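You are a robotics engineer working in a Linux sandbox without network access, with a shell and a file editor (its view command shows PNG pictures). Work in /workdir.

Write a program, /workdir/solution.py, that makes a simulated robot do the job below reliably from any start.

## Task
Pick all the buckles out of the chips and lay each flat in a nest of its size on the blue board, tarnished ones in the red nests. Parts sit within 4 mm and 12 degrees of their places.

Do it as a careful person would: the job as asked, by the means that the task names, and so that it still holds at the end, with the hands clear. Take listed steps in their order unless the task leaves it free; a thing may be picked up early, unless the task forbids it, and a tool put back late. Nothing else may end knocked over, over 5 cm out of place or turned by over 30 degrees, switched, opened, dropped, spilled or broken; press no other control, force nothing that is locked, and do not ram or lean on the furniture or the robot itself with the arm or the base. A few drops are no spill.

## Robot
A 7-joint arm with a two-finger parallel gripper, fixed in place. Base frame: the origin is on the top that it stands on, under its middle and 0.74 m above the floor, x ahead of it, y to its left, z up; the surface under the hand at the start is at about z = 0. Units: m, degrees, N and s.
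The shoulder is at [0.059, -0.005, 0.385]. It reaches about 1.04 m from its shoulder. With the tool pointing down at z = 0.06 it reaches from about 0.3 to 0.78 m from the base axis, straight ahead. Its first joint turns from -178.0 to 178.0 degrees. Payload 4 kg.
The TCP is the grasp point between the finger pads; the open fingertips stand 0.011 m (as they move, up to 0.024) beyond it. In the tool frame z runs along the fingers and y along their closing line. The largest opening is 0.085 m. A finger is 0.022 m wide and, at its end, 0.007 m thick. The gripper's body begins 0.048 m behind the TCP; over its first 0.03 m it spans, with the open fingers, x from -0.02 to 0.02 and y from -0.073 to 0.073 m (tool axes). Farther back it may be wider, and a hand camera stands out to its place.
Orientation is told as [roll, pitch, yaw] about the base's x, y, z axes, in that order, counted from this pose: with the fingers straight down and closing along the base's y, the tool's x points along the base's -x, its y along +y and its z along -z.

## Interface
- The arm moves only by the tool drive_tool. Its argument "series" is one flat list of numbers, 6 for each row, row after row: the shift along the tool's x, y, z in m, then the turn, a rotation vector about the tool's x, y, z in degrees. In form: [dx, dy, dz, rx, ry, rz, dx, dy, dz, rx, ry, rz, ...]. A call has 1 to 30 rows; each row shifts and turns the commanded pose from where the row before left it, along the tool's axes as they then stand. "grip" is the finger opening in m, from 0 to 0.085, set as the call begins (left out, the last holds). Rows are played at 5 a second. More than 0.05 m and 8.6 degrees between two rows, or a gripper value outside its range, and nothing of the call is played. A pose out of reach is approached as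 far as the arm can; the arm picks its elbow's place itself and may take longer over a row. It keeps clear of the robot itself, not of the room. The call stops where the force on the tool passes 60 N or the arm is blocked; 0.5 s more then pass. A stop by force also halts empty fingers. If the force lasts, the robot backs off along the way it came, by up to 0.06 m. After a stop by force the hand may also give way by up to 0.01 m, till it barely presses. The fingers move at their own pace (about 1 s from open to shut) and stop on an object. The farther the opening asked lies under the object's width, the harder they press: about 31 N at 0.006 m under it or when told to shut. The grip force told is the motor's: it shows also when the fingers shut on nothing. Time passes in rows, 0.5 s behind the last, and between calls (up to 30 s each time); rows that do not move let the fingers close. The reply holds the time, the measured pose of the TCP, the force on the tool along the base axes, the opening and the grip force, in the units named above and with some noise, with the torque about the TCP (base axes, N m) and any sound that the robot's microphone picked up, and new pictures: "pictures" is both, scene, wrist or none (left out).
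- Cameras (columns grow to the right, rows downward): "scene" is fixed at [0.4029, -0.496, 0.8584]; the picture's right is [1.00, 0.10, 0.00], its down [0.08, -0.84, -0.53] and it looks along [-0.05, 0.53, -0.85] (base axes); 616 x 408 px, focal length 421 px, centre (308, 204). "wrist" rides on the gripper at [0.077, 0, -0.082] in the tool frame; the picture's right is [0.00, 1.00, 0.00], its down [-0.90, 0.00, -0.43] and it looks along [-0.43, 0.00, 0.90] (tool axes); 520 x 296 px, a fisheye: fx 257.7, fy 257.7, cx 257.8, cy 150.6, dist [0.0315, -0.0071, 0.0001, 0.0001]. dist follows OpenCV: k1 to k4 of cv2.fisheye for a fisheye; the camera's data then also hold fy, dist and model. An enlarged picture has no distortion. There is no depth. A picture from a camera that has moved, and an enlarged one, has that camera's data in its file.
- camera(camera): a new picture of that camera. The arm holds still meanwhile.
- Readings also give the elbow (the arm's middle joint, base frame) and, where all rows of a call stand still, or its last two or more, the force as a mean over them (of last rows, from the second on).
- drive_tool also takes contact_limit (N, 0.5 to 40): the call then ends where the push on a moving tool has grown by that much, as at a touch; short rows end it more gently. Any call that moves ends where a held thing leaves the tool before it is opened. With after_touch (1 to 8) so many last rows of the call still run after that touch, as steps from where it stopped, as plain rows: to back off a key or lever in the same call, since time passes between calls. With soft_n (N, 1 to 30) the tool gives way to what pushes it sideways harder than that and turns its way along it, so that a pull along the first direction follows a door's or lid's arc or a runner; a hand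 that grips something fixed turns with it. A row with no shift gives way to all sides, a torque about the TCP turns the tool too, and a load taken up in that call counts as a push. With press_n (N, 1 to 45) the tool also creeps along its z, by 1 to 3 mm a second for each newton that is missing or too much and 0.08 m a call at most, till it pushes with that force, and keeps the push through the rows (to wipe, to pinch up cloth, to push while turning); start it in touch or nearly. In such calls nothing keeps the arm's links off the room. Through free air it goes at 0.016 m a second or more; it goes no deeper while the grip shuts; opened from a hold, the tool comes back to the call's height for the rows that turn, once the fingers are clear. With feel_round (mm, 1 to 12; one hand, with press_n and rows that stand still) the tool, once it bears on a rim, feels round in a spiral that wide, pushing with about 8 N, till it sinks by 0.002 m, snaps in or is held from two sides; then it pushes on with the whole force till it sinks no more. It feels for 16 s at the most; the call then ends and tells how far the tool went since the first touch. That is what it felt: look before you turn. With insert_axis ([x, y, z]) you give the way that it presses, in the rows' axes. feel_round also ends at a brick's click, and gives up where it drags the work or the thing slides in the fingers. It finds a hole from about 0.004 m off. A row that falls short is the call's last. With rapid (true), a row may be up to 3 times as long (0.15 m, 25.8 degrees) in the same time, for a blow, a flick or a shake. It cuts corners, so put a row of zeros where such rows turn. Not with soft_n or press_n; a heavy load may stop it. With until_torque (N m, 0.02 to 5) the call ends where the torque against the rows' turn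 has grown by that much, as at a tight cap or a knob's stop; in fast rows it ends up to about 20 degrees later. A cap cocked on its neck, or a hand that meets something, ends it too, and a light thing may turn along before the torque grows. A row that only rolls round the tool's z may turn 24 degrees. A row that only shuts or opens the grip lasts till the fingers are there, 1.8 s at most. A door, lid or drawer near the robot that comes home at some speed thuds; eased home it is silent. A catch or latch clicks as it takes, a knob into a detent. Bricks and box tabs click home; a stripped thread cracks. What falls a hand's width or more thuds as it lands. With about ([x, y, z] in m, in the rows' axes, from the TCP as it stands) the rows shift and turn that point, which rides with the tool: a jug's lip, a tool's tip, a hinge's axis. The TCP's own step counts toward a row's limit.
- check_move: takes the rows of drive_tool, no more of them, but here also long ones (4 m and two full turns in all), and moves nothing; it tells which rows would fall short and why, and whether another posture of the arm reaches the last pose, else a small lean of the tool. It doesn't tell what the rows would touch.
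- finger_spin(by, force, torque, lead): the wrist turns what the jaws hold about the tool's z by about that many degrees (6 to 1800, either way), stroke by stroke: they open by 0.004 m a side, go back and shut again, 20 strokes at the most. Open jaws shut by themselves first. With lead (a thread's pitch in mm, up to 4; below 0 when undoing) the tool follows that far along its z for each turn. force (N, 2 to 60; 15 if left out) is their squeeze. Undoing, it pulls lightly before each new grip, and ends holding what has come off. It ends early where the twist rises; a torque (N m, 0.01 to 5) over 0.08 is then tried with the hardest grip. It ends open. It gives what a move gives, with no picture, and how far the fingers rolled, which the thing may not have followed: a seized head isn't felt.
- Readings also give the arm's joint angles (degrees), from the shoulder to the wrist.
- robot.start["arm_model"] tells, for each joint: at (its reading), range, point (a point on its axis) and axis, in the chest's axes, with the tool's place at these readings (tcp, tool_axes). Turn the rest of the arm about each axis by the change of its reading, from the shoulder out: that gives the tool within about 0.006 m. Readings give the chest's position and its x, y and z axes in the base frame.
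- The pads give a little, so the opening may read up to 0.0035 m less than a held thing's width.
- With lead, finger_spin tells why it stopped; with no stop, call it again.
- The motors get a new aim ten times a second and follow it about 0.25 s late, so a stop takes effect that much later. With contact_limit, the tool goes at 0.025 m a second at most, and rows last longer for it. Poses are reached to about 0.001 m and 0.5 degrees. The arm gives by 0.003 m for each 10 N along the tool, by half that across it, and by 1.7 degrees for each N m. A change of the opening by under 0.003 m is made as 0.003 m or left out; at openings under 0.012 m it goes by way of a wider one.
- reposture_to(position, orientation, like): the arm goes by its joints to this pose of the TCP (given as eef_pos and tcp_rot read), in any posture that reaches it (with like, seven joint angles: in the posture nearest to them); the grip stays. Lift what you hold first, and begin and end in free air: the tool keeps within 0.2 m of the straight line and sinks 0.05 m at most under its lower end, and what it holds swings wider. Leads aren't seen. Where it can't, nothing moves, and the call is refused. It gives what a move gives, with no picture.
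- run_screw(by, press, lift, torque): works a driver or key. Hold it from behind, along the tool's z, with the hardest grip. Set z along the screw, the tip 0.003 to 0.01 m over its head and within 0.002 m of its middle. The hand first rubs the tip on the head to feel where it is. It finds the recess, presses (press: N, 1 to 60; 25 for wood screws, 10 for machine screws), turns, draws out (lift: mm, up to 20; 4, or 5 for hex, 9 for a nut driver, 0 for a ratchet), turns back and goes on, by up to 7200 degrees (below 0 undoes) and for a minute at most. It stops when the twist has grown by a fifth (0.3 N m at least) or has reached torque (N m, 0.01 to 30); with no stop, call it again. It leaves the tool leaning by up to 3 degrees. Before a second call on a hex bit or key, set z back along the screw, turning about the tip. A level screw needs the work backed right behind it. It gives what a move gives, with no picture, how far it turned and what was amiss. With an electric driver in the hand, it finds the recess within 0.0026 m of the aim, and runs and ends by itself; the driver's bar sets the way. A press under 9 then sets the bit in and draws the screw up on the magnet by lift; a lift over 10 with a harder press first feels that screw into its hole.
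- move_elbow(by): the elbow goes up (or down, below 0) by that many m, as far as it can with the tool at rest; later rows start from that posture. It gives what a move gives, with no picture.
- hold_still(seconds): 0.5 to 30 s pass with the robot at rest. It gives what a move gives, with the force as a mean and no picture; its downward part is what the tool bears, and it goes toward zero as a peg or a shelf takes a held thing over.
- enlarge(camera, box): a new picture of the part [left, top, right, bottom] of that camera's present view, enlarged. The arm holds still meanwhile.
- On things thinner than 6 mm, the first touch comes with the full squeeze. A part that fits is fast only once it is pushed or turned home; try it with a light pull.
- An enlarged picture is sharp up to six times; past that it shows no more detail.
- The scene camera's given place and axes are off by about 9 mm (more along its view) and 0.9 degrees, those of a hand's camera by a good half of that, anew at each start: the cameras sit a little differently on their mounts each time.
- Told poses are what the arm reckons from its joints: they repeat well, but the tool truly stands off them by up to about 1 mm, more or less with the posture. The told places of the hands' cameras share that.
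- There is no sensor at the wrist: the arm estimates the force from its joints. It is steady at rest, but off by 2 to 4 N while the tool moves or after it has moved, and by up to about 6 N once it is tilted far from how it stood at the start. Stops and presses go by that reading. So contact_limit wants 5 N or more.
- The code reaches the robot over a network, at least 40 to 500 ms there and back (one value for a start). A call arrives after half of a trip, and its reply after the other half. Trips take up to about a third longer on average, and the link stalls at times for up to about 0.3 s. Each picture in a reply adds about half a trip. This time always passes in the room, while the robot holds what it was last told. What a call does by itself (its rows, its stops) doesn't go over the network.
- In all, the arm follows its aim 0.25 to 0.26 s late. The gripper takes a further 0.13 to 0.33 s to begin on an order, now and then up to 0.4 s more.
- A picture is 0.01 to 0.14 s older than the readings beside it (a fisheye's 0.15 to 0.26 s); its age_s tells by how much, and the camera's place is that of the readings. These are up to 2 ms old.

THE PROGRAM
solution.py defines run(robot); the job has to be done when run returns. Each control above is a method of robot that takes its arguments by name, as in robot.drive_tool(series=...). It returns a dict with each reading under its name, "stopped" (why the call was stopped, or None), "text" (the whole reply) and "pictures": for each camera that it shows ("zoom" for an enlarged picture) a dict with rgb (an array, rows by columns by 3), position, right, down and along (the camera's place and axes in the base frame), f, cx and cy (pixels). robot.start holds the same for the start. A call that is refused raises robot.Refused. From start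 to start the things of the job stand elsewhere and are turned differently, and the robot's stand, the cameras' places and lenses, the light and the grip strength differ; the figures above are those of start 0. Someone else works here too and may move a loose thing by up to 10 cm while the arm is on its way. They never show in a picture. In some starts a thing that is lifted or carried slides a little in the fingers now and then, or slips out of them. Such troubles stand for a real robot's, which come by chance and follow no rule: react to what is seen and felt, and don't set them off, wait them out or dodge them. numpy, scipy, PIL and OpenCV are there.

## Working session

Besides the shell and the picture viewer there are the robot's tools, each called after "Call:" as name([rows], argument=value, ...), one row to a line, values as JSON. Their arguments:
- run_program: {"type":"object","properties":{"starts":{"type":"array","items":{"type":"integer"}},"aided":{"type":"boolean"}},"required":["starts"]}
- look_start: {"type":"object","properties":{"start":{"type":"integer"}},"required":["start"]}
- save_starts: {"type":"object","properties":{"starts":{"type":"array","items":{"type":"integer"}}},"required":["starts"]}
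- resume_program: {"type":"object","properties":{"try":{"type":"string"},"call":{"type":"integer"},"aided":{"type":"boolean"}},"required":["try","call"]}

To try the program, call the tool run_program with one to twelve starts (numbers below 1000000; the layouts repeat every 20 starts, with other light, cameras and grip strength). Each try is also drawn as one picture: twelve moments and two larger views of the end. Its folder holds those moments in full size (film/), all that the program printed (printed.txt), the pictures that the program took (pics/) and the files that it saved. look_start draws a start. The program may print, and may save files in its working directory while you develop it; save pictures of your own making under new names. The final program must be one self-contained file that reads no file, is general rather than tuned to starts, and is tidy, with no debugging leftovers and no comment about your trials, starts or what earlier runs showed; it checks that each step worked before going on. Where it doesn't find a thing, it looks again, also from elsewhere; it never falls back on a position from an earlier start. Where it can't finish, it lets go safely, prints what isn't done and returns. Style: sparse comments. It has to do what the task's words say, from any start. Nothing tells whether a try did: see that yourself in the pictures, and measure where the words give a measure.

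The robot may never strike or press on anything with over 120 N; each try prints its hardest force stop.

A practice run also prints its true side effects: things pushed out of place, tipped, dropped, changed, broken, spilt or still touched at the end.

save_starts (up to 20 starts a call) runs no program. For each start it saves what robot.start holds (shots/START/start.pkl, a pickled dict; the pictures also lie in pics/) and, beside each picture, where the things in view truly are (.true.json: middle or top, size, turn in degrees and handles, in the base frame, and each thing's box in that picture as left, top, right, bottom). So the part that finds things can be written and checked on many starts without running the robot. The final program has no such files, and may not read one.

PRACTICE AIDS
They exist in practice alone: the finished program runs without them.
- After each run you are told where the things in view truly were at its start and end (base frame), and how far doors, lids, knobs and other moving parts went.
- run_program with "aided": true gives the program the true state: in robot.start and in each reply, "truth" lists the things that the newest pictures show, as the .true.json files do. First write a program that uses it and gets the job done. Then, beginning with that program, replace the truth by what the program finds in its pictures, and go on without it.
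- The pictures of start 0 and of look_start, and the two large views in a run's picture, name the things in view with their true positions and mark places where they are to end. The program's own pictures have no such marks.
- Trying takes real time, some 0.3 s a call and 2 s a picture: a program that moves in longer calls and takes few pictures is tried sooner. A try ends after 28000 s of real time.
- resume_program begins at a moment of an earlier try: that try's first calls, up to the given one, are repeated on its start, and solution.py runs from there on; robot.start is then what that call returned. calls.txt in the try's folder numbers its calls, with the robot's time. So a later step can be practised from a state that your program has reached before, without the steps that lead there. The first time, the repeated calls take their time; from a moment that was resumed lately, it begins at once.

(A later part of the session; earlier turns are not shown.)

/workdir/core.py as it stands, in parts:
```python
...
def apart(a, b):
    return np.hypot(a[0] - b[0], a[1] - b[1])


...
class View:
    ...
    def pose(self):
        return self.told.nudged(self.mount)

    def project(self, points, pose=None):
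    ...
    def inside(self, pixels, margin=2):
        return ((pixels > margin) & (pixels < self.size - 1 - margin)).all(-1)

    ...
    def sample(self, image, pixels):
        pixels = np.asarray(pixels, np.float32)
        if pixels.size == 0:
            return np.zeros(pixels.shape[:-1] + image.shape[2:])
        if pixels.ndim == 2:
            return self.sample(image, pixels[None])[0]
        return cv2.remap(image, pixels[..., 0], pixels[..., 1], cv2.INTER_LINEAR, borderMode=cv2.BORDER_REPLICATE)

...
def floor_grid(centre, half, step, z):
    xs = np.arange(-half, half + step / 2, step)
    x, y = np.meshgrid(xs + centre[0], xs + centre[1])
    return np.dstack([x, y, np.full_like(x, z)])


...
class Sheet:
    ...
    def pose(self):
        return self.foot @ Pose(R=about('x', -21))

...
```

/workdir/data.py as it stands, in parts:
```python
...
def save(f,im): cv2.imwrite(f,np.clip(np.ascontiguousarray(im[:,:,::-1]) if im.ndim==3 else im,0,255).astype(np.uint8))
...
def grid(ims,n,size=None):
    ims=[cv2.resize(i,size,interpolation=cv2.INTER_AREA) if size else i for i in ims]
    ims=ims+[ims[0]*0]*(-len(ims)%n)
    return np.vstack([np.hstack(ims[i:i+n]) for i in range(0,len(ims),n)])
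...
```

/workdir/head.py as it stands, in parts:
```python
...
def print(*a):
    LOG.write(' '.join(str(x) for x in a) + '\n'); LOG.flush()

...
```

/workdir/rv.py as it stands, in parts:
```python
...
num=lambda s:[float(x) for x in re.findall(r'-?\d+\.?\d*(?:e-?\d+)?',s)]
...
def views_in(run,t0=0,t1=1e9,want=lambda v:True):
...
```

Call:
run_program(starts=[100,109,117,103,106,101,102,104], aided=true)

```text
start 100: the program ran to its end; ended at 3810 s after 2412 calls; force stops 0; side effects: something was spilt; picture: runs/021_start100/film.png
truly, at the start (base frame, m): small buckle middle [0.479, 0.031, 0.017], turned -170.0 degrees; small buckle middle [0.417, 0.096, 0.017], turned -101.0 degrees; tarnished buckle middle [0.534, -0.007, 0.013], turned -21.0 degrees; tarnished buckle middle [0.347, -0.006, 0.012], turned -168.0 degrees; small buckle middle [0.593, -0.076, 0.017], turned -91.0 degrees; small buckle middle [0.464, -0.12, 0.013], turned 125.0 degrees; small buckle middle [0.492, -0.062, 0.017], turned 69.0 degrees; small buckle middle [0.384, 0.044, 0.016], turned 47.0 degrees; medium buckle middle [0.339, -0.098, 0.022], turned 137.0 degrees; medium buckle middle [0.465, -0.212, 0.022], turned -99.0 degrees; medium buckle middle [0.432, -0.012, 0.022], turned -68.0 degrees; medium buckle middle [0.284, -0.039, 0.022], turned -159.0 degrees; large buckle middle [0.506, -0.175, 0.023], turned 33.0 degrees; large buckle middle [0.393, -0.056, 0.023], turned 34.0 degrees; large buckle middle [0.559, -0.132, 0.023], turned 49.0 degrees; large buckle middle [0.41, -0.16, 0.023], turned 33.0 degrees
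truly, at the end (base frame, m): small buckle middle [0.072, 0.245, 0.02], turned -46.0 degrees; tarnished buckle middle [0.188, 0.056, 0.02], turned -45.0 degrees; tarnished buckle middle [0.136, 0.107, 0.02], turned -46.0 degrees; small buckle middle [0.121, 0.195, 0.02], turned -45.0 degrees; small buckle middle [0.116, 0.04, 0.002], turned 52.0 degrees; small buckle middle [0.224, 0.094, 0.02], turned -45.0 degrees; small buckle middle [0.173, 0.144, 0.02], turned -45.0 degrees; medium buckle middle [0.215, 0.184, 0.021], turned -45.0 degrees; medium buckle middle [0.112, 0.286, 0.021], turned -44.0 degrees; medium buckle middle [0.163, 0.235, 0.021], turned -45.0 degrees; medium buckle middle [0.266, 0.134, 0.021], turned -46.0 degrees; large buckle middle [0.314, 0.184, 0.021], turned -45.0 degrees; large buckle middle [0.263, 0.234, 0.021], turned -46.0 degrees; large buckle middle [0.213, 0.285, 0.021], turned -45.0 degrees; large buckle middle [0.162, 0.335, 0.021], turned -45.0 degrees; leaflet middle [0.416, 0.316, 0.133], turned -43.0 degrees
Not done: no buckle is seated in these nests: small

start 109: the program ran to its end; ended at 4418 s after 3914 calls; force stops 1, the hardest at 60 N; side effects: none; picture: runs/021_start109/film.png
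truly, at the start (base frame, m): small buckle middle [0.477, 0.04, 0.017], turned -172.0 degrees; small buckle middle [0.415, 0.091, 0.017], turned -99.0 degrees; tarnished buckle middle [0.538, -0.009, 0.015], turned -20.0 degrees; tarnished buckle middle [0.336, 0.009, 0.017], turned -163.0 degrees; small buckle middle [0.593, -0.076, 0.017], turned -91.0 degrees; small buckle middle [0.445, -0.11, 0.017], turned 112.0 degrees; small buckle middle [0.507, -0.067, 0.016], turned 70.0 degrees; small buckle middle [0.37, 0.064, 0.016], turned 44.0 degrees; medium buckle middle [0.339, -0.098, 0.022], turned 137.0 degrees; medium buckle middle [0.468, -0.209, 0.022], turned -101.0 degrees; medium buckle middle [0.432, -0.012, 0.022], turned -68.0 degrees; medium buckle middle [0.284, -0.039, 0.022], turned -159.0 degrees; large buckle middle [0.51, -0.173, 0.023], turned 31.0 degrees; large buckle middle [0.393, -0.056, 0.023], turned 34.0 degrees; large buckle middle [0.559, -0.132, 0.023], turned 49.0 degrees; large buckle middle [0.41, -0.16, 0.023], turned 33.0 degrees
truly, at the end (base frame, m): small buckle middle [0.224, 0.093, 0.02], turned -45.0 degrees; tarnished buckle middle [0.319, -0.321, 0.002], turned 142.0 degrees; tarnished buckle middle [0.187, 0.056, 0.02], turned -45.0 degrees; small buckle middle [0.122, 0.195, 0.02], turned -45.0 degrees; small buckle middle [0.173, 0.144, 0.02], turned -45.0 degrees; small buckle middle [0.502, -0.179, 0.006], turned 150.0 degrees; small buckle middle [0.071, 0.246, 0.02], turned -45.0 degrees; medium buckle middle [0.214, 0.184, 0.021], turned -45.0 degrees; medium buckle middle [0.112, 0.287, 0.021], turned -45.0 degrees; medium buckle middle [0.163, 0.235, 0.021], turned -45.0 degrees; medium buckle middle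 [0.265, 0.133, 0.021], turned -45.0 degrees; large buckle middle [0.314, 0.183, 0.021], turned -45.0 degrees; large buckle middle [0.264, 0.235, 0.021], turned -45.0 degrees; large buckle middle [0.213, 0.285, 0.021], turned -45.0 degrees; large buckle middle [0.161, 0.336, 0.021], turned -45.0 degrees; leaflet middle [0.49, 0.264, 0.133], turned -45.0 degrees
Not done: no buckle is seated in these nests: small, small, tarnished

start 117: the program ran to its end; ended at 4024 s after 2758 calls; force stops 0; side effects: something was spilt; picture: runs/021_start117/film.png
truly, at the start (base frame, m): small buckle middle [0.474, 0.038, 0.017], turned -170.0 degrees; small buckle middle [0.425, 0.083, 0.012], turned -100.0 degrees; tarnished buckle middle [0.528, -0.015, 0.014], turned -17.0 degrees; tarnished buckle middle [0.33, 0.012, 0.016], turned 170.0 degrees; small buckle middle [0.593, -0.076, 0.017], turned -91.0 degrees; small buckle middle [0.462, -0.123, 0.012], turned 91.0 degrees; small buckle middle [0.489, -0.057, 0.017], turned 61.0 degrees; small buckle middle [0.375, 0.051, 0.017], turned 39.0 degrees; medium buckle middle [0.339, -0.098, 0.022], turned 137.0 degrees; medium buckle middle [0.468, -0.209, 0.022], turned -101.0 degrees; medium buckle middle [0.432, -0.012, 0.022], turned -68.0 degrees; medium buckle middle [0.284, -0.039, 0.022], turned -159.0 degrees; large buckle middle [0.51, -0.173, 0.023], turned 31.0 degrees; large buckle middle [0.393, -0.056, 0.023], turned 34.0 degrees; large buckle middle [0.559, -0.132, 0.023], turned 49.0 degrees; large buckle middle [0.41, -0.16, 0.023], turned 33.0 degrees
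truly, at the end (base frame, m): small buckle middle [0.122, 0.194, 0.02], turned -44.0 degrees; small buckle middle [0.42, 0.079, 0.006], turned -120.0 degrees; tarnished buckle middle [0.187, 0.056, 0.02], turned -46.0 degrees; tarnished buckle middle [0.136, 0.107, 0.02], turned -47.0 degrees; small buckle middle [0.071, 0.245, 0.02], turned -45.0 degrees; small buckle middle [0.463, -0.128, 0.006], turned 97.0 degrees; small buckle middle [0.224, 0.093, 0.02], turned -45.0 degrees; small buckle middle [0.173, 0.145, 0.02], turned -45.0 degrees; medium buckle middle [0.214, 0.184, 0.021], turned -45.0 degrees; medium buckle middle [0.112, 0.286, 0.021], turned -44.0 degrees; medium buckle middle [0.163, 0.235, 0.021], turned -45.0 degrees; medium buckle middle [0.265, 0.134, 0.021], turned -45.0 degrees; large buckle middle [0.264, 0.234, 0.021], turned -44.0 degrees; large buckle middle [0.314, 0.183, 0.021], turned -45.0 degrees; large buckle middle [0.162, 0.336, 0.021], turned -45.0 degrees; large buckle middle [0.212, 0.285, 0.021], turned -45.0 degrees
Not done: no buckle is seated in these nests: small, small

start 103: the program ran to its end; ended at 1977 s after 1440 calls; force stops 0; side effects: none; picture: runs/021_start103/film.png
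truly, at the start (base frame, m): small buckle middle [0.419, 0.37, 0.014], turned -133.0 degrees; small buckle middle [0.327, 0.363, 0.017], turned -56.0 degrees; tarnished buckle middle [0.498, 0.367, 0.017], turned 27.0 degrees; tarnished buckle middle [0.311, 0.234, 0.014], turned -107.0 degrees; small buckle middle [0.568, 0.363, 0.017], turned -49.0 degrees; small buckle middle [0.492, 0.237, 0.017], turned 157.0 degrees; small buckle middle [0.492, 0.308, 0.017], turned 117.0 degrees; small buckle middle [0.332, 0.304, 0.017], turned 81.0 degrees; medium buckle middle [0.409, 0.17, 0.022], turned -178.0 degrees; medium buckle middle [0.579, 0.183, 0.022], turned -56.0 degrees; medium buckle middle [0.414, 0.297, 0.022], turned -23.0 degrees; medium buckle middle [0.329, 0.176, 0.022], turned -109.0 degrees; large buckle middle [0.583, 0.239, 0.023], turned 76.0 degrees; large buckle middle [0.418, 0.239, 0.023], turned 79.0 degrees; large buckle middle [0.589, 0.302, 0.023], turned 94.0 degrees; large buckle middle [0.503, 0.177, 0.023], turned 77.0 degrees
truly, at the end (base frame, m): tarnished buckle middle [0.194, 0.173, 0.02], turned 0.0 degrees; tarnished buckle middle [0.121, 0.172, 0.02], turned 0.0 degrees; small buckle middle [0.121, 0.224, 0.02], turned 0.0 degrees; small buckle middle [0.194, 0.224, 0.02], turned 0.0 degrees; medium buckle middle [-0.023, 0.282, 0.021], turned 0.0 degrees; medium buckle middle [0.049, 0.283, 0.021], turned 0.0 degrees; medium buckle middle [0.121, 0.282, 0.021], turned 0.0 degrees; medium buckle middle [0.193, 0.282, 0.021], turned -1.0 degrees; large buckle middle [0.049, 0.351, 0.021], turned 0.0 degrees; large buckle middle [0.193, 0.352, 0.021], turned 0.0 degrees; large buckle middle [-0.022, 0.352, 0.021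], turned 0.0 degrees; large buckle middle [0.121, 0.352, 0.021], turned 0.0 degrees; leaflet middle [0.258, 0.527, 0.133], turned 0.0 degrees

start 106: the program ran to its end; ended at 3482 s after 2563 calls; force stops 2, the hardest at 61 N; side effects: something was spilt; pressed on wallx- with the arm or base; picture: runs/021_start106/film.png
truly, at the start (base frame, m): small buckle middle [0.409, 0.362, 0.017], turned -125.0 degrees; small buckle middle [0.327, 0.363, 0.017], turned -56.0 degrees; tarnished buckle middle [0.472, 0.36, 0.006], turned 17.0 degrees; tarnished buckle middle [0.321, 0.24, 0.016], turned -121.0 degrees; small buckle middle [0.587, 0.366, 0.013], turned -50.0 degrees; small buckle middle [0.482, 0.239, 0.015], turned 148.0 degrees; small buckle middle [0.506, 0.301, 0.016], turned 101.0 degrees; small buckle middle [0.334, 0.304, 0.017], turned 88.0 degrees; medium buckle middle [0.409, 0.17, 0.022], turned -178.0 degrees; medium buckle middle [0.579, 0.183, 0.022], turned -56.0 degrees; medium buckle middle [0.414, 0.297, 0.022], turned -23.0 degrees; medium buckle middle [0.328, 0.173, 0.022], turned -114.0 degrees; large buckle middle [0.583, 0.239, 0.023], turned 76.0 degrees; large buckle middle [0.418, 0.239, 0.023], turned 79.0 degrees; large buckle middle [0.589, 0.302, 0.023], turned 94.0 degrees; large buckle middle [0.503, 0.177, 0.023], turned 77.0 degrees
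truly, at the end (base frame, m): small buckle middle [0.322, 0.154, 0.012], turned -106.0 degrees; tarnished buckle middle [0.477, 0.361, 0.006], turned 29.0 degrees; tarnished buckle middle [0.193, 0.172, 0.02], turned 0.0 degrees; small buckle middle [0.122, 0.224, 0.02], turned 0.0 degrees; small buckle middle [0.048, 0.224, 0.02], turned 0.0 degrees; small buckle middle [0.193, 0.225, 0.02], turned 0.0 degrees; medium buckle middle [0.193, 0.282, 0.021], turned 0.0 degrees; medium buckle middle [0.049, 0.282, 0.021], turned -1.0 degrees; medium buckle middle [0.121, 0.282, 0.021], turned -1.0 degrees; medium buckle middle [-0.023, 0.282, 0.021], turned 0.0 degrees; large buckle middle [0.121, 0.352, 0.021], turned -1.0 degrees; large buckle middle [0.193, 0.351, 0.021], turned 0.0 degrees; large buckle middle [-0.023, 0.352, 0.021], turned 0.0 degrees; large buckle middle [0.049, 0.352, 0.021], turned 0.0 degrees; leaflet middle [0.254, 0.522, 0.133], turned 2.0 degrees
Not done: no buckle is seated in these nests: small, tarnished

start 101: the program ran to its end; ended at 3266 s after 2017 calls; force stops 0; side effects: none; picture: runs/021_start101/film.png
truly, at the start (base frame, m): small buckle middle [0.549, 0.035, 0.017], turned -170.0 degrees; small buckle middle [0.488, 0.096, 0.017], turned -101.0 degrees; tarnished buckle middle [0.6, -0.012, 0.012], turned -22.0 degrees; tarnished buckle middle [0.388, 0.015, 0.016], turned -160.0 degrees; small buckle middle [0.664, -0.076, 0.017], turned -91.0 degrees; small buckle middle [0.524, -0.102, 0.016], turned 121.0 degrees; small buckle middle [0.587, -0.081, 0.012], turned 81.0 degrees; small buckle middle [0.447, 0.047, 0.016], turned 33.0 degrees; medium buckle middle [0.409, -0.098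, 0.022], turned 137.0 degrees; medium buckle middle [0.539, -0.209, 0.022], turned -101.0 degrees; medium buckle middle [0.503, -0.012, 0.022], turned -68.0 degrees; medium buckle middle [0.355, -0.039, 0.022], turned -159.0 degrees; large buckle middle [0.581, -0.173, 0.023], turned 31.0 degrees; large buckle middle [0.464, -0.056, 0.023], turned 34.0 degrees; large buckle middle [0.63, -0.132, 0.023], turned 49.0 degrees; large buckle middle [0.48, -0.16, 0.023], turned 33.0 degrees
truly, at the end (base frame, m): small buckle middle [0.244, 0.144, 0.02], turned -45.0 degrees; small buckle middle [0.142, 0.245, 0.02], turned -45.0 degrees; tarnished buckle middle [0.258, 0.056, 0.02], turned -45.0 degrees; tarnished buckle middle [0.208, 0.107, 0.02], turned -44.0 degrees; small buckle middle [0.295, 0.092, 0.02], turned -45.0 degrees; small buckle middle [0.156, 0.158, 0.02], turned -45.0 degrees; small buckle middle [0.149, 0.099, 0.009], turned -38.0 degrees; small buckle middle [0.194, 0.195, 0.02], turned -45.0 degrees; medium buckle middle [0.336, 0.134, 0.021], turned -45.0 degrees; medium buckle middle [0.183, 0.287, 0.021], turned -45.0 degrees; medium buckle middle [0.234, 0.236, 0.021], turned -45.0 degrees; medium buckle middle [0.285, 0.184, 0.021], turned -45.0 degrees; large buckle middle [0.385, 0.183, 0.021], turned -46.0 degrees; large buckle middle [0.334, 0.235, 0.021], turned -44.0 degrees; large buckle middle [0.233, 0.337, 0.021], turned -45.0 degrees; large buckle middle [0.283, 0.284, 0.021], turned -45.0 degrees
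Not done: no buckle is seated in these nests: small

start 102: the program ran to its end; ended at 2972 s after 1755 calls; force stops 0; side effects: none; picture: runs/021_start102/film.png
truly, at the start (base frame, m): small buckle middle [0.441, 0.145, 0.017], turned -168.0 degrees; small buckle middle [0.382, 0.202, 0.017], turned -101.0 degrees; tarnished buckle middle [0.5, 0.079, 0.017], turned -23.0 degrees; tarnished buckle middle [0.309, 0.115, 0.013], turned -169.0 degrees; small buckle middle [0.551, 0.034, 0.017], turned -83.0 degrees; small buckle middle [0.409, -0.004, 0.017], turned 112.0 degrees; small buckle middle [0.456, 0.044, 0.017], turned 69.0 degrees; small buckle middle [0.336, 0.163, 0.017], turned 43.0 degrees; medium buckle middle [0.303, 0.008, 0.022], turned 137.0 degrees; medium buckle middle [0.433, -0.103, 0.022], turned -101.0 degrees; medium buckle middle [0.404, 0.09, 0.022], turned -70.0 degrees; medium buckle middle [0.249, 0.067, 0.022], turned -159.0 degrees; large buckle middle [0.475, -0.067, 0.023], turned 31.0 degrees; large buckle middle [0.358, 0.05, 0.023], turned 34.0 degrees; large buckle middle [0.524, -0.026, 0.023], turned 49.0 degrees; large buckle middle [0.374, -0.054, 0.023], turned 32.0 degrees
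truly, at the end (base frame, m): small buckle middle [0.138, 0.25, 0.02], turned -45.0 degrees; small buckle middle [0.05, 0.264, 0.02], turned -45.0 degrees; tarnished buckle middle [0.138, 0.093, 0.002], turned 127.0 degrees; tarnished buckle middle [0.152, 0.162, 0.02], turned -45.0 degrees; small buckle middle [0.154, 0.211, 0.014], turned 129.0 degrees; small buckle middle [0.037, 0.351, 0.02], turned -45.0 degrees; small buckle middle [0.087, 0.3, 0.02], turned -45.0 degrees; small buckle middle [-0.001, 0.315, 0.02], turned -45.0 degrees; medium buckle middle [0.128, 0.341, 0.021], turned -45.0 degrees; medium buckle middle [0.076, 0.392, 0.021], turned -45.0 degrees; medium buckle middle [0.23, 0.24, 0.021], turned -45.0 degrees; medium buckle middle [0.179, 0.29, 0.021], turned -45.0 degrees; large buckle middle [0.28, 0.29, 0.021], turned -45.0 degrees; large buckle middle [0.228, 0.34, 0.021], turned -45.0 degrees; large buckle middle [0.127, 0.442, 0.021], turned -45.0 degrees; large buckle middle [0.177, 0.39, 0.021], turned -45.0 degrees
Not done: no buckle is seated in these nests: tarnished, small

start 104: the program ran to its end; ended at 3679 s after 2604 calls; force stops 0; side effects: none; picture: runs/021_start104/film.png
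truly, at the start (base frame, m): small buckle middle [0.476, 0.111, 0.017], turned -168.0 degrees; small buckle middle [0.414, 0.164, 0.017], turned -101.0 degrees; tarnished buckle middle [0.526, 0.057, 0.013], turned -48.0 degrees; tarnished buckle middle [0.332, 0.071, 0.017], turned -161.0 degrees; small buckle middle [0.593, -0.005, 0.017], turned -91.0 degrees; small buckle middle [0.466, -0.052, 0.012], turned 109.0 degrees; small buckle middle [0.498, -0.011, 0.013], turned 62.0 degrees; small buckle middle [0.363, 0.113, 0.012], turned 31.0 degrees; medium buckle middle [0.339, -0.027, 0.022], turned 137.0 degrees; medium buckle middle [0.468, -0.143, 0.022], turned -96.0 degrees; medium buckle middle [0.432, 0.059, 0.022], turned -68.0 degrees; medium buckle middle [0.284, 0.032, 0.022], turned -159.0 degrees; large buckle middle [0.507, -0.103, 0.023], turned 36.0 degrees; large buckle middle [0.393, 0.015, 0.023], turned 34.0 degrees; large buckle middle [0.559, -0.061, 0.023], turned 49.0 degrees; large buckle middle [0.41, -0.089, 0.023], turned 33.0 degrees
truly, at the end (base frame, m): small buckle middle [0.071, 0.316, 0.02], turned -45.0 degrees; small buckle middle [0.035, 0.279, 0.02], turned -45.0 degrees; tarnished buckle middle [0.094, -0.062, 0.002], turned -101.0 degrees; tarnished buckle middle [0.188, 0.127, 0.02], turned -45.0 degrees; small buckle middle [0.122, 0.265, 0.02], turned -45.0 degrees; small buckle middle [0.086, 0.229, 0.02], turned -45.0 degrees; small buckle middle [0.173, 0.214, 0.02], turned -45.0 degrees; small buckle middle [0.224, 0.164, 0.02], turned -45.0 degrees; medium buckle middle [0.163, 0.306, 0.021], turned -45.0 degrees; medium buckle middle [0.112, 0.357, 0.021], turned -45.0 degrees; medium buckle middle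 [0.266, 0.205, 0.021], turned -45.0 degrees; medium buckle middle [0.214, 0.256, 0.021], turned -45.0 degrees; large buckle middle [0.314, 0.253, 0.021], turned -45.0 degrees; large buckle middle [0.212, 0.356, 0.021], turned -45.0 degrees; large buckle middle [0.162, 0.406, 0.021], turned -45.0 degrees; large buckle middle [0.264, 0.305, 0.021], turned -45.0 degrees
Not done: no buckle is seated in these nests: tarnished
Not done: something may still lie beside the tray, at [ 0.108 -0.067]
```

```bash
cd /workdir; for s in 100 109 117 103 106 101 102 104; do echo "== $s $(tail -1 runs/021_start$s/log.txt | cut -c1-5) handles $(grep -c HANDLE runs/021_start$s/log.txt) clears $(grep -c CLEAR runs/021_start$s/log.txt) sweeps $(grep -c '  sweep' runs/021_start$s/log.txt) drags $(grep -c DRAG runs/021_start$s/log.txt) shoves $(grep -c '  shove' runs/021_start$s/log.txt)"; grep SETBACK runs/021_start$s/log.txt | cut -c6-50 | sed 's/[0-9.]\+/N/g' | sort | uniq -c | sort -rn | awk '{$1=$1; printf "%s; ", $0}' | sed 's/SETBACK //g'; echo; done
```

```text
== 100 3360  handles 89 clears 3 sweeps 14 drags 0 shoves 3
16 no grip in reach; 7 the fingers missed; 4 stopped in row N: the held thing left; 
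== 109 4583  handles 82 clears 16 sweeps 32 drags 0 shoves 0
20 the fingers missed; 14 no grip in reach; 2 the buckle has moved; 2 no place to lay it down; 
== 117 3298  handles 89 clears 0 sweeps 98 drags 0 shoves 0
51 the fingers missed; 
== 103 1628  handles 55 clears 0 sweeps 0 drags 0 shoves 10
2 stopped in row N: the held thing left; 1 stopped in row N: the held thing lef; 
== 106 3292  handles 93 clears 0 sweeps 50 drags 19 shoves 4
25 the fingers missed; 19 no grip in reach; 4 stopped in row N: the held thing left; 1 the buckle has slipped out; 1 stopped in row N: the held thing lef; 1 row N steps farther than a row can; n; 
== 101 2627  handles 66 clears 0 sweeps 4 drags 0 shoves 0
16 no grip in reach; 2 the fingers missed; 2 stopped in row N: the held thing left; 2 stopped in row N: the held thing lef; 
== 102 2325  handles 77 clears 0 sweeps 0 drags 0 shoves 0
32 no grip in reach; 4 stopped in row N: the held thing left; 
== 104 3609  handles 76 clears 10 sweeps 62 drags 0 shoves 0
30 the fingers missed; 2 stopped in row N: the held thing lef; 1 stopped in row N: the held thing left; 1 no buckle shows in the fingers; 
```

```bash
cd /workdir && for s in 100 109 117 106 101 102 104; do echo "== $s"; grep -h "slipped out" runs/021_start$s/log.txt | grep "    at" | awk '{printf "%s:(%s %s %s %s) ", $1,$3,$4,$5,$6}' | sed 's/\(\.[0-9][0-9][0-9]\)[0-9]*/\1/g'; echo; done
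```

```text
== 100

== 109

== 117

== 106
683:([0.161 0.197 0.089] [0.7,) 
== 101

== 102

== 104
```

```bash
cd /workdir && grep -n "  sweep\|    over\|  closed\|HANDLE\|  grip <\|  seen" runs/021_start117/log.txt | awk -F: '$1>0' | grep -A14 -m1 -B4 sweep | cut -c1-170; echo; grep "  sweep\|    over\|  closed" runs/021_start117/log.txt | tail -40 | awk '{printf "%s %s %s %s| ", $2,$3,$5,$7}'
```

```text
661:1124   seen <small [122.  193.9  20.2] yaw -44.8 tilt 0.4 s 0.82 c 0.00 b -0.06> guessed 0.82 | true smal [122. 194.  20.] yaw -44.0 tilt 0
663:1124 HANDLE <small [424.9  83.3  12. ] yaw -100.4 tilt 29.9 s 0.60 c 0.14 b 0.02> open 4
665:1129   seen <small [424.7  82.3  12.3] yaw -101.4 tilt 29.9 s 0.74 c 0.03 b 0.02>  0.74 | true smal [424.  83.  12.] yaw -101.0 tilt 30
669:1135   grip <grip h 180 lean 45 along 6.2 sink 4.5 bite 2.9 span 4.5> for None
674:1142   sweep 2.6
678:1146     over -0.6 [44. 49. 55.]
682:1151   sweep 2.7
686:1155     over -0.1 [44. 49. 55.]
691:1161   closed 28.4 of 33.2 high 3.6
695:1165 HANDLE <small [ 461.7 -122.6   13.8] yaw 92.0 tilt 19.5 s 0.46 c 0.30 b -0.01> open 4
697:1169   seen <small [ 460.8 -128.4   10.1] yaw 95.7 tilt 26.0 s 0.50 c 0.36 b 0.01>  0.5 | true smal [ 461. -129.   11.] yaw 96.0 tilt 22
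699:1174   seen <small [ 460.9 -128.9   10.1] yaw 96.1 tilt 21.4 s 0.47 c 0.38 b 0.01>  0.47 | true smal [ 461. -129.   11.] yaw 96.0 tilt 22
703:1182   grip <grip h 180 lean 24 along 0.0 sink 4.5 bite 3.3 span 9.0> for None
709:1190   closed 26.4 of 33.2 high 1.2
713:1193 HANDLE <tarnished [329.7  12.2  15.6] yaw 170.0 tilt 0.5 s 0.61 c 0.12 b 0.11> open 4
715:1195   seen <tarnished [329.9  11.2  17.1] yaw 172.6 tilt 7.9 s 0.80 c 0.00 b 0.11>  0.8 | true tarn [329.  11.  16.] yaw 173.0 tilt 7
717:1197   grip <grip h 90 lean -8 along -2.1 sink 2.0 bite 3.8 span 19.0> for None
724:1204   closed 21.6 of 28.0 high 2.0
728:1207 HANDLE <tarnished [528.2 -14.9  16.1] yaw -20.2 tilt 29.4 s 0.42 c 0.15 b 0.10> open 4

sweep 10.2  | over 0.3 44. | sweep 9.2  | over 0.5 44. | closed 22.4 28.0 9.9| sweep 9.4  | over 0.1 44. | sweep 8.8  | over -0.1 44. | closed 22.0 28.0 10.1| sweep 10.1  | over -0.2 44. | sweep 10.3  | over 0.0 44. | closed 22.0 28.0 11.4| sweep 10.6  | over 0.1 44. | sweep 10.3  | over -0.5 44. | closed 21.6 28.0 11.7| sweep 9.8  | over 0.4 44. | sweep 8.2  | over -0.7 44. | closed 22.0 28.0 9.0| sweep 9.8  | over 0.1 44. | sweep 9.1  | over 0.5 44. | closed 21.6 28.0 10.0| sweep 8.8  | over 0.1 44. | sweep 8.6  | over 0.1 44. | closed 21.6 28.0 9.9| sweep 9.4  | over 0.6 44. | sweep 8.9  | over 0.5 44. | closed 22.0 28.0 10.3| 
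```

```bash
cd /workdir && cat fp.py; cat m.py; ls runs/021_start117/views | wc -l; ls runs/021_start117/pics | tail -3
```

```text
import json,glob,numpy as np,sys,re
from core import *
def find(run,t0,t1):
    """pictures taken between these real times of the log"""
    out=[]; L=[l for l in open(f'/workdir/runs/{run}/log.txt') if '    at [' in l and t0<=int(l.split()[0])<=t1]
    cams=[]
    for l in L:
        n=[float(x) for x in re.findall(r'-?\d+\.?\d*(?:e-?\d+)?',l.split(' at ')[1])[:6]]
        cams.append(Pose(n[:3],Rotation.from_euler('xyz',n[3:],degrees=True).as_matrix()@DOWN)(CAMERA.p))
    for f in sorted(glob.glob(f'/workdir/runs/{run}/pics/*_zoom.json'),key=lambda f:int(f.split('/')[-1].split('_')[0])):
        p=np.array(json.load(open(f))['position'])
        if min(np.linalg.norm(p-c) for c in cams)<0.0015: out.append(f[9:-5])
    return out
if __name__=='__main__': print(*find(sys.argv[1],int(sys.argv[2]),int(sys.argv[3])))
import sys,cv2,numpy as np,glob
n=int(sys.argv[1]); s=int(sys.argv[2]); fs=[f for a in sys.argv[3:] for f in sorted(glob.glob(a))]
ims=[]
for f in fs:
    i=cv2.imread(f); h,w=i.shape[:2]; k=s/max(h,w); i=cv2.resize(i,None,fx=k,fy=k,interpolation=cv2.INTER_AREA)
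    o=np.zeros((s,s,3),np.uint8); o[:i.shape[0],:i.shape[1]]=i[:s,:s]; cv2.putText(o,f.split('/')[-1][:-4],(3,14),0,0.5,(0,255,255),1); ims.append(o)
ims+=[ims[0]*0]*(-len(ims)%n)
cv2.imwrite('/workdir/v/a.png',np.vstack([np.hstack(ims[i:i+n]) for i in range(0,len(ims),n)]))
27
992_zoom.png
997_zoom.json
997_zoom.png
```

```bash
cd /workdir && awk '$1>=2700 && $1<=2760' runs/021_start117/log.txt | sed 's/ q \[[^]]*\]//; s/  */ /g' | cut -c1-260 | head -42
```

```text
2702 at [ 0.4827 -0.1184 0.0725] [-2.4, 1.6, 145.7] h 163 F [-0.6, -5.3, 0.5] w 0.0852 0.1 e [-0.2 -0.6 0.3] 
2704 at [ 0.4855 -0.1343 0.072 ] [2.8, 1.0, -125.5] h 252 F [1.2, -4.0, -0.4] w 0.0852 0.2 e [ 0.7 0.3 -0.3] 
2705 at [ 0.4869 -0.1504 0.0725] [0.1, -4.4, -43.5] h 335 F [0.3, -3.7, -0.7] w 0.0852 0.2 e [ 0.3 -0.5 0.2] 
2708 seen <small [ 464. -127.8 6.9] yaw 97.0 tilt 1.2 s 0.60 c 0.07 b -0.00> 0.6 | true smal [ 464. -128. 6.] yaw 97.0 tilt 0
2710 at [ 0.4597 -0.1299 0.065 ] [1.1, 14.9, 7.1] h 382 F [-1.4, -6.2, -2.0] w 0.058 0.0 e [-0.2 -0.4 0.1] 
2710 grip <grip h 270 lean 15 along -4.1 sink 2.0 bite 3.7 span 10.6> for None
2712 again <small [ 464.2 -127.7 6.5] yaw 96.9 tilt 0.6 s 0.61 c 0.08 b -0.00>
2713 at [ 0.4596 -0.1294 0.0649] [1.1, 14.9, 7.0] h 382 F [-1.3, -6.3, -2.0] w 0.034 0.2 e [0. 0. 0.] 
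2714 at [ 0.46 -0.1289 0.0495] [1.1, 14.9, 7.5] h 382 F [-1.9, -6.8, -0.3] w 0.034 0.1 e [-0.1 0.2 -0.4] 
2714 at [ 0.4599 -0.1292 0.0497] [1.6, 15.0, 7.6] h 382 F [-1.0, -6.9, -0.3] w 0.034 0.1 e [-0.2 -0.1 -0.2] 
2715 at [ 0.4598 -0.1291 0.0507] [1.1, 14.9, 7.0] h 381 F [-1.3, -7.8, -1.2] w 0.034 0.1 e [-0.3 -0. 0.8] 
2716 at [ 0.4605 -0.1286 0.0401] [1.2, 15.2, 7.4] h 382 F [0.0, -7.9, 1.7] w 0.034 0.0 e [ 0.6 0.3 -1.7] stopped in row 7: the force on the tool changed by as much as was asked; the commanded pose now lies on the row's line, as far along as the 
2716 sweep 10.2
2717 at [ 0.4601 -0.1295 0.0599] [1.1, 15.2, 7.3] h 382 F [-0.5, -6.5, -2.6] w 0.034 0.2 e [-0. -0.2 -0. ] 
2718 at [ 0.46 -0.1296 0.0591] [1.1, 15.2, 7.3] h 382 F [-0.2, -6.4, -1.9] w 0.0 24.3 e [0. 0. 0.] 
2719 at [ 0.4601 -0.1291 0.0356] [1.2, 14.8, 7.4] h 382 F [-0.7, -5.5, 0.4] w 0.0 24.4 e [ 0. -0.3 0.3] 
2719 over 0.3 [39. 44. 50.]
2720 at [ 0.4603 -0.1296 0.0365] [1.5, 14.8, 7.3] h 382 F [1.4, -7.5, 0.4] w 0.0496 0.1 e [0. 0. 0.] 
2721 at [ 0.4607 -0.1252 0.0383] [2.1, 14.7, 7.7] h 382 F [-0.2, -4.0, 5.0] w 0.0348 2.5 e [0. 0. 0.] 
2722 at [ 0.4608 -0.1262 0.0392] [2.3, 14.9, 8.0] h 383 F [-0.5, -7.0, 2.8] w 0.034 0.2 e [0. 0. 0.] stopped in row 5: the force on the tool changed by as much as was asked; the commanded pose now lies on the row's line, as far along as the 
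2722 sweep 9.2
2722 at [ 0.4599 -0.1288 0.0588] [1.0, 15.1, 7.2] h 382 F [0.0, -5.4, -1.1] w 0.0336 0.1 e [-0.2 0.5 -1.1] 
2723 at [ 0.4599 -0.1288 0.0586] [1.0, 15.1, 7.2] h 382 F [0.0, -5.4, -1.0] w 0.0 25.1 e [0. 0. 0.] 
2725 at [ 0.4607 -0.129 0.0358] [1.1, 14.8, 7.6] h 382 F [-1.2, -6.8, -0.8] w 0.0 24.9 e [ 0.6 -0.2 0.5] 
2725 over 0.5 [39. 44. 50.]
2726 at [ 0.4609 -0.1297 0.0362] [1.5, 14.9, 7.6] h 382 F [-1.0, -9.1, 1.9] w 0.05 0.1 e [0. 0. 0.] 
2726 at [ 0.4615 -0.1255 0.0382] [2.2, 14.8, 8.0] h 382 F [-2.7, -4.2, 6.9] w 0.0352 3.2 e [0. 0. 0.] 
2727 at [ 0.461 -0.126 0.039] [1.9, 14.9, 7.7] h 382 F [-1.2, -6.7, 2.1] w 0.0344 0.1 e [0. 0. 0.] stopped in row 4: the force on the tool changed by as much as was asked; the commanded pose now lies on the row's line, as far along as the 
2728 at [ 0.4611 -0.121 0.04 ] [2.6, 14.9, 8.1] h 382 F [-2.3, -0.4, 5.2] w 0.0224 3.8 e [0. 0. 0.] 
2728 closed 22.4 of 28.0 high 9.9
2729 at [ 0.461 -0.1208 0.0401] [2.8, 14.9, 8.2] h 382 F [-0.6, -6.7, -0.5] w 0.0344 0.1 e [0. 0. 0.] 
2729 SETBACK the fingers missed
2730 at [ 0.4599 -0.1345 0.0627] [0.3, 14.8, 7.0] h 382 F [-1.0, -4.2, -2.5] w 0.0344 0.1 e [-0. -5. -2.2] ('SHORT', [("joints allow a turn about the tool's z of", '[360.0, -20.0]')])
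2730 HANDLE <small [ 464. -127.8 6.9] yaw 97.0 tilt 1.2 s 0.60 c 0.07 b -0.00> open 2
2732 at [ 0.4662 -0.1244 0.066 ] [-9.8, 1.1, -84.0] h 291 F [0.0, -4.8, -1.6] w 0.0852 0.0 e [0.1 0.4 0.4] 
2733 at [ 0.472 -0.1154 0.0682] [-1.8, -4.4, -174.6] h 201 F [0.1, -6.1, -0.6] w 0.0852 0.1 e [-0.4 -0.4 -0.4] 
2735 at [ 0.4787 -0.1049 0.0715] [-0.4, -3.3, 94.7] h 111 F [-0.3, -3.5, -0.6] w 0.0852 0.2 e [ 0.1 0.4 -0. ] 
2735 at [ 0.4813 -0.1013 0.0726] [-0.2, -4.4, 57.1] h 74 F [-0.7, -4.5, -1.4] w 0.0852 0.1 e [ 0.1 -0. -0.2] 
2737 seen <small [ 463.8 -127.8 6.2] yaw 97.3 tilt 2.5 s 0.60 c 0.05 b -0.00> 0.6 | true smal [ 464. -128. 6.] yaw 97.0 tilt 0
2740 at [ 0.4644 -0.1215 0.0667] [-2.9, -1.2, 143.9] h 163 F [-2.3, -5.1, 1.2] w 0.058 0.0 e [ 0.1 -0.2 0.3] 
2741 at [ 0.4558 -0.131 0.0631] [-2.5, -0.3, -172.4] h 207 F [-1.1, -4.3, -0.4] w 0.058 0.0 e [-0. 0.2 -0.1] 
2741 grip <grip h 90 lean -0 along 8.2 sink 2.0 bite 3.5 span 12.3> for None
```

```bash
cd /workdir && F=$(python3 fp.py 021_start117 2700 2800); echo $F | wc -w; python3 m.py 4 400 $(for f in $(echo $F | tr ' ' '\n' | tail -8); do echo $f.png; done)
```

```text
22
```

View /workdir/v/a.png

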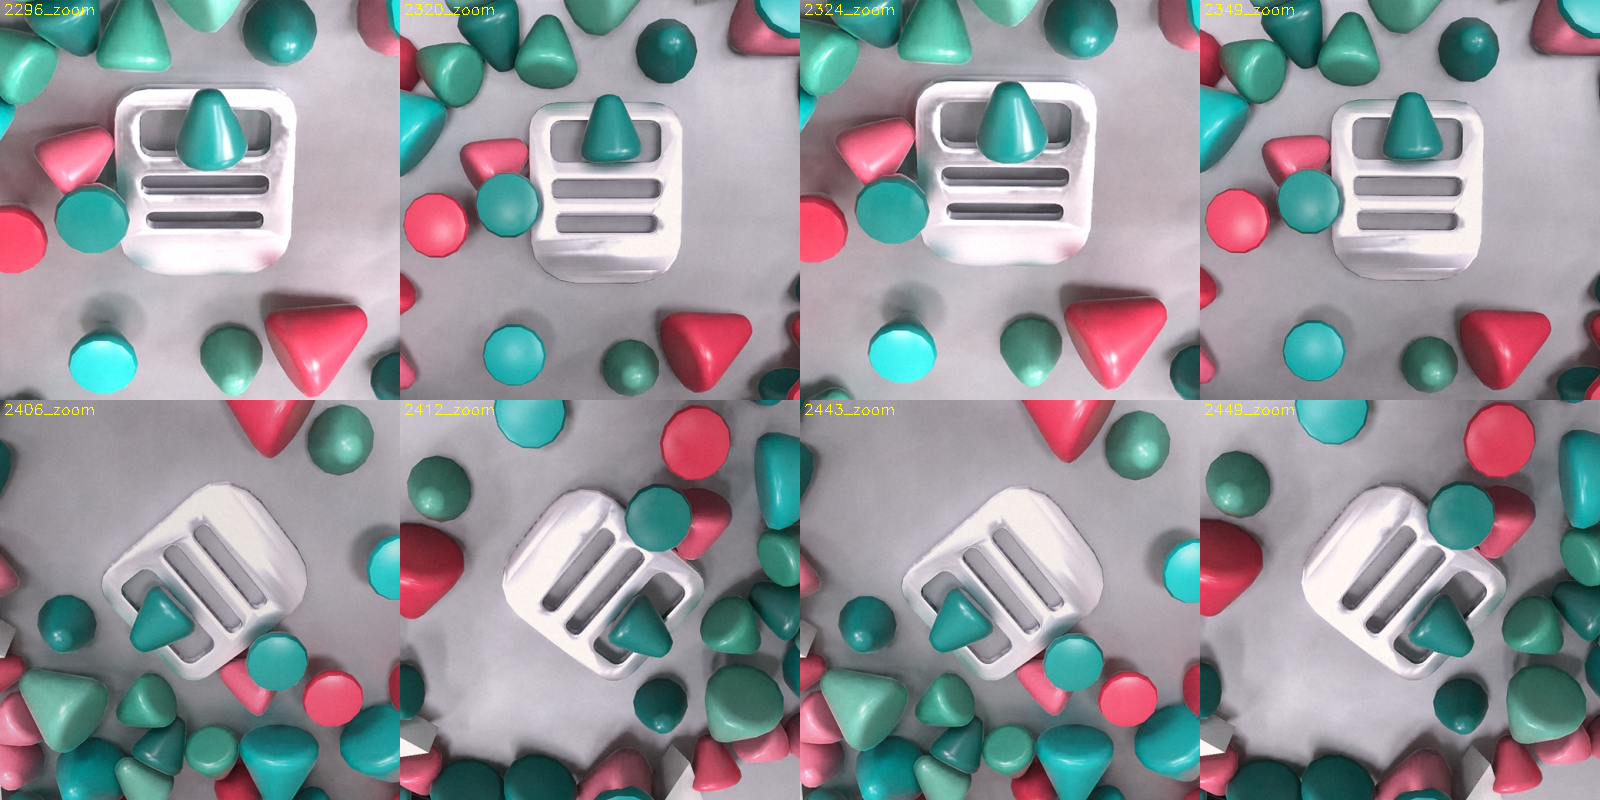

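```bash
cd /workdir && python3 build.py core && cat > t43.py <<'EOF'
from rv import *
import sys
run=sys.argv[1]; c=np.array([float(sys.argv[2]),float(sys.argv[3]),0.012]); t0,t1=int(sys.argv[4]),int(sys.argv[5]); n=int(sys.argv[6]) if len(sys.argv)>6 else 12
half=float(sys.argv[7]) if len(sys.argv)>7 else 0.04
ims=[]
for r,v in views_in(run,t0,t1):
    g=floor_grid(c,half,half/160,c[2]); px=v.project(g)
    if v.inside(px).mean()<0.6 or apart(v.pose.p,c)>0.45*v.pose.p[2]: continue
    im=(v.sample(v.rgb,px)*v.inside(px)[...,None])[::-1].copy(); cv2.putText(im,f'{v.t}',(5,25),0,0.8,(255,255,0),2); ims.append(im)
print(len(ims)); k=np.unique(np.linspace(0,len(ims)-1,n).round().astype(int)); save('v/a.png',grid([ims[i] for i in k],4,(321,321)))
EOF
python3 t43.py 021_start117 0.463 -0.126 60 2000 12
```

```text
27
```

View /workdir/v/a.png

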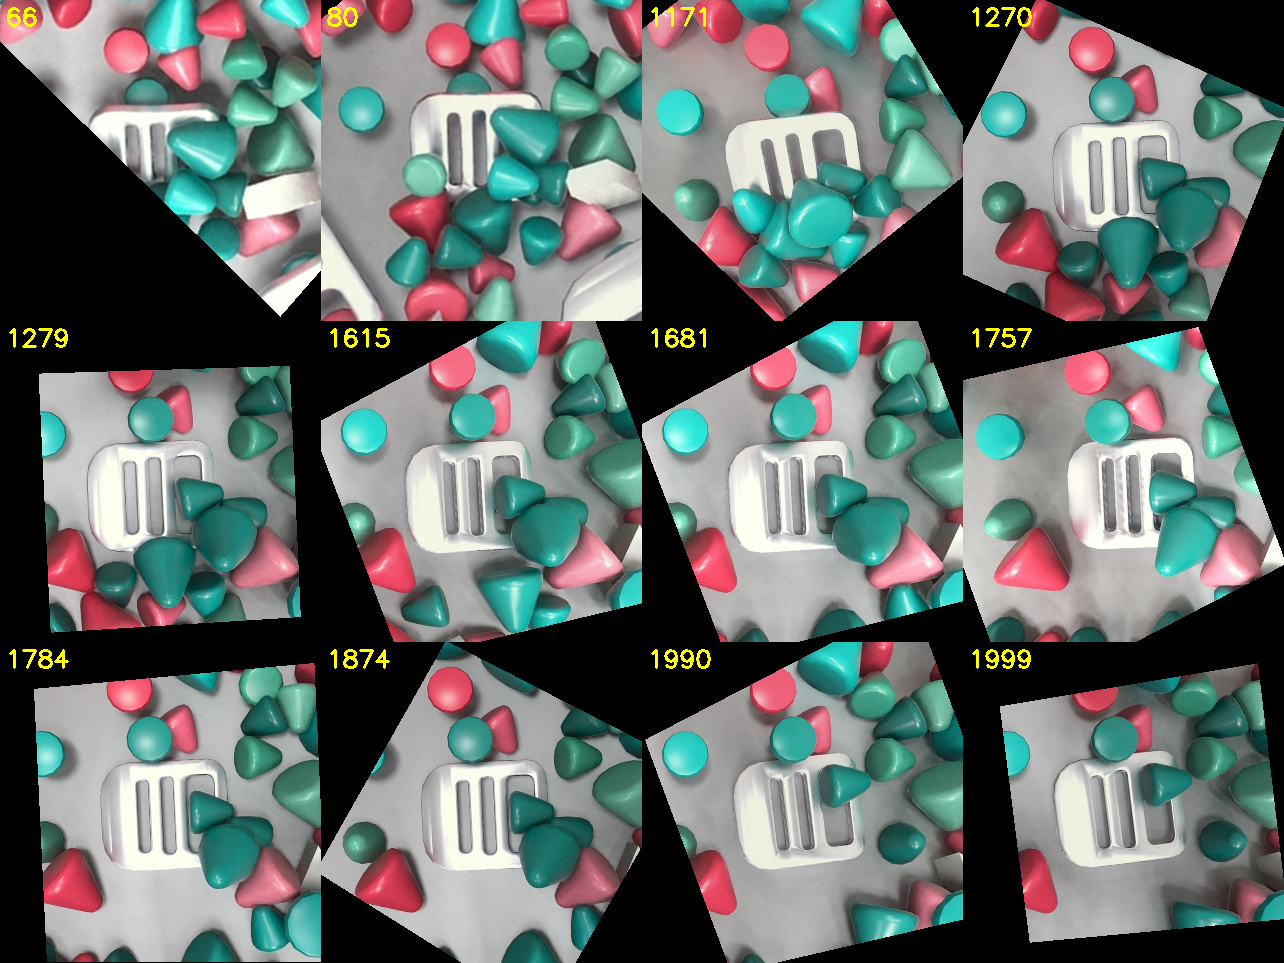

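```bash
cd /workdir && cat > slips.py <<'EOF'
import sys,glob,re
from rv import num
for d in sorted(glob.glob(f'runs/{sys.argv[1]}_start*')):
    L=open(d+'/log.txt').read().splitlines(); picks=sum('  closed' in l for l in L); print('==',d[-3:],'picks',picks-sum('fingers missed' in l for l in L))
    for i,l in enumerate(L):
        if '    at [' in l and ('held thing le' in l or 'slipped out' in l):
            g=next(k for k in range(i,0,-1) if '  grip <' in L[k]); c=next(k for k in range(i,0,-1) if '  closed' in L[k])
            n=num(l.split(' at ')[1]); calls=sum('    at [' in x for x in L[c:i+1])
            nx=next((x for x in L[i:] if '  seen <' in x),'')
            print(l.split()[0], 'at',[round(x*1000) for x in n[:3]],'call',calls, 'dt',int(l.split()[0])-int(L[c].split()[0]), re.sub(r' for .*|<grip |sink \S+ |>','',L[g].split('grip ',1)[1]),'->',re.sub(r'\s+',' ',nx.split('|')[-1])[6:50])
EOF
python3 slips.py 021
```

```text
== 100 picks 38
992 at [351, -311, 81] call 2 dt 5 h 90 lean 35 along 0.0 bite 2.5 span 5.0 -> smal [ 314. -347. 2.] yaw 50.0 tilt 180
1557 at [246, -199, 60] call 5 dt 13 h 90 lean -3 along 2.1 bite 3.7 span 17.4 -> smal [ 250. -188. 2.] yaw 135.0 tilt 0
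1596 at [384, -11, 234] call 2 dt 5 h 141 lean 39 along 0.0 bite 1.3 span 1.1 -> smal [ 480. -108. 15.] yaw -170.0 tilt 16
2161 at [482, -118, 38] call 29 dt 51 h 90 lean -15 along 0.0 bite 3.8 span 12.9 -> smal [ 481. -115. 14.] yaw 177.0 tilt 11
2304 at [481, -120, 37] call 20 dt 34 h 90 lean -13 along -2.1 bite 3.8 span 15.1 -> smal [ 480. -117. 13.] yaw 174.0 tilt 11
2591 at [458, -114, 59] call 2 dt 5 h 0 lean 2 along 10.3 bite 2.8 span 9.0 -> smal [ 457. -132. 10.] yaw 105.0 tilt 21
== 101 picks 29
672 at [345, -211, 75] call 4 dt 36 h 90 lean 0 along -2.1 bite 3.5 span 21.3 -> smal [ 340. -140. 2.] yaw 39.0 tilt 0
878 at [638, -110, 85] call 3 dt 10 h 90 lean -1 along 0.0 bite 3.5 span 20.2 -> smal [549. 35. 17.] yaw -170.0 tilt 1
1398 at [211, 112, 52] call 5 dt 10 h 90 lean 35 along 0.0 bite 2.5 span 5.0 -> tarn [208. 107. 20.] yaw -44.0 tilt 0
1598 at [581, -84, 82] call 2 dt 4 h 90 lean 40 along 8.2 bite 3.9 span 7.8 -> smal [583. -79. 13.] yaw 47.0 tilt 26
== 102 picks 28
342 at [433, -104, 78] call 1 dt 1 h 90 lean -1 along 0.0 bite 4.4 span 21.0 -> medi [249. 67. 22.] yaw -159.0 tilt 0
428 at [371, -10, 75] call 4 dt 18 h 90 lean -3 along 0.0 bite 4.6 span 21.0 -> medi [ 438. -106. 22.] yaw -106.0 tilt 1
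1285 at [192, 201, 76] call 4 dt 6 h 90 lean 35 along 0.0 bite 2.5 span 5.0 -> smal [154. 211. 14.] yaw 129.0 tilt 180
1439 at [167, 128, 100] call 5 dt 13 h 90 lean 54 along 0.0 bite 2.5 span 5.0 -> tarn [138. 93. 2.] yaw 127.0 tilt 180
== 103 picks 28
400 at [195, 283, 50] call 5 dt 14 h 90 lean -2 along 0.0 bite 4.4 span 21.0 -> medi [193. 282. 21.] yaw -1.0 tilt 0
733 at [511, 102, 78] call 2 dt 5 h 90 lean 40 along 2.1 bite 2.4 span 5.0 -> smal [521. 21. 2.] yaw -155.0 tilt 180
973 at [613, 14, 55] call 1 dt 1 h 90 lean 62 along 4.1 bite 2.5 span 5.0 -> smal [628. -2. 2.] yaw 47.0 tilt 0
== 104 picks 29
1551 at [250, 6, 90] call 2 dt 3 h 39 lean 43 along 0.0 bite 1.4 span 1.7 -> medi [453. 37. 14.] yaw -52.0 tilt 20
2780 at [336, -285, 60] call 2 dt 4 h 90 lean 62 along 0.0 bite 2.3 span 5.6 -> smal [ 419. -252. 2.] yaw 92.0 tilt 0
3433 at [296, -179, 31] call 6 dt 12 h 0 lean 30 along 0.0 bite 3.2 span 8.4 -> medi [ 298. -176. 3.] yaw -166.0 tilt 0
== 106 picks 30
640 at [317, 63, 90] call 2 dt 4 h 90 lean 35 along 0.0 bite 3.1 span 6.3 -> medi [347. 45. 3.] yaw -120.0 tilt 0
683 at [162, 198, 89] call 2 dt 6 h 90 lean 35 along 0.0 bite 3.1 span 6.3 -> medi [163. 217. 21.] yaw -40.0 tilt 25
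719 at [402, -26, 60] call 4 dt 13 h 0 lean 70 along 2.6 bite 3.6 span 7.0 -> medi [464. -87. 3.] yaw 110.0 tilt 0
1111 at [257, 153, 111] call 2 dt 7 h 90 lean 40 along 2.1 bite 2.4 span 5.0 -> smal [303. 154. 15.] yaw -140.0 tilt 29
1914 at [569, 200, 60] call 1 dt 1 h 180 lean 4 along -8.2 bite 3.3 span 9.0 -> smal [564. 202. 12.] yaw 121.0 tilt 30
2016 at [596, 356, 59] call 1 dt 1 h 180 lean 1 along -4.1 bite 2.0 span 12.3 -> smal [592. 354. 6.] yaw -46.0 tilt 0
2742 at [313, 170, 41] call 22 dt 33 h 0 lean 22 along -4.1 bite 3.5 span 6.2 -> tarn [482. 358. 6.] yaw 40.0 tilt 0
== 109 picks 33
1733 at [533, 2, 38] call 11 dt 28 h 90 lean -20 along 0.0 bite 4.0 span 11.8 -> tarn [339. 12. 16.] yaw -168.0 tilt 5
1758 at [337, 12, 41] call 10 dt 25 h 270 lean 6 along 4.1 bite 3.6 span 20.7 -> tarn [534. -5. 13.] yaw -15.0 tilt 26
3198 at [498, -169, 38] call 22 dt 43 h 270 lean 1 along 4.1 bite 3.4 span 19.0 -> tarn [ 423. -134. 9.] yaw -18.0 tilt 16
3803 at [501, -169, 35] call 21 dt 57 h 270 lean 0 along 6.2 bite 3.5 span 16.8 -> tarn [ 420. -134. 6.] yaw -38.0 tilt 0
4041 at [495, -176, 32] call 22 dt 27 h 90 lean 14 along 0.0 bite 3.8 span 14.0 -> smal [ 502. -179. 6.] yaw 150.0 tilt 0
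== 117 picks 21
1204 at [331, 11, 42] call 9 dt 14 h 90 lean -8 along -2.1 bite 3.8 span 19.0 -> tarn [530. -15. 13.] yaw -13.0 tilt 32
1233 at [527, -12, 35] call 23 dt 29 h 180 lean -32 along -6.2 bite 3.0 span 6.7 -> smal [425. 77. 11.] yaw -114.0 tilt 23
1316 at [336, 6, 40] call 10 dt 18 h 90 lean -8 along 2.1 bite 4.0 span 15.7 -> tarn [526. -10. 11.] yaw -5.0 tilt 25
```

```bash
cd /workdir && ls runs/021_start117/film | tail -4; python3 - <<'EOF'
import cv2,glob,numpy as np
ims=[]
for s in (117,100,106,109):
    f=sorted(glob.glob(f'/workdir/runs/021_start{s}/film/*'))[-1]; i=cv2.imread(f); print(f,i.shape); ims.append(cv2.resize(i,(800,530),interpolation=cv2.INTER_CUBIC))
cv2.imwrite('/workdir/v/a.png',np.vstack([np.hstack(ims[:2]),np.hstack(ims[2:])]))
EOF
```

```text
08_2448s.png
09_2860s.png
10_3514s.png
11_4024s.png
/workdir/runs/021_start117/film/11_4024s.png (400, 640, 3)
/workdir/runs/021_start100/film/11_3810s.png (400, 640, 3)
/workdir/runs/021_start106/film/11_3482s.png (400, 640, 3)
/workdir/runs/021_start109/film/11_4418s.png (400, 640, 3)
```

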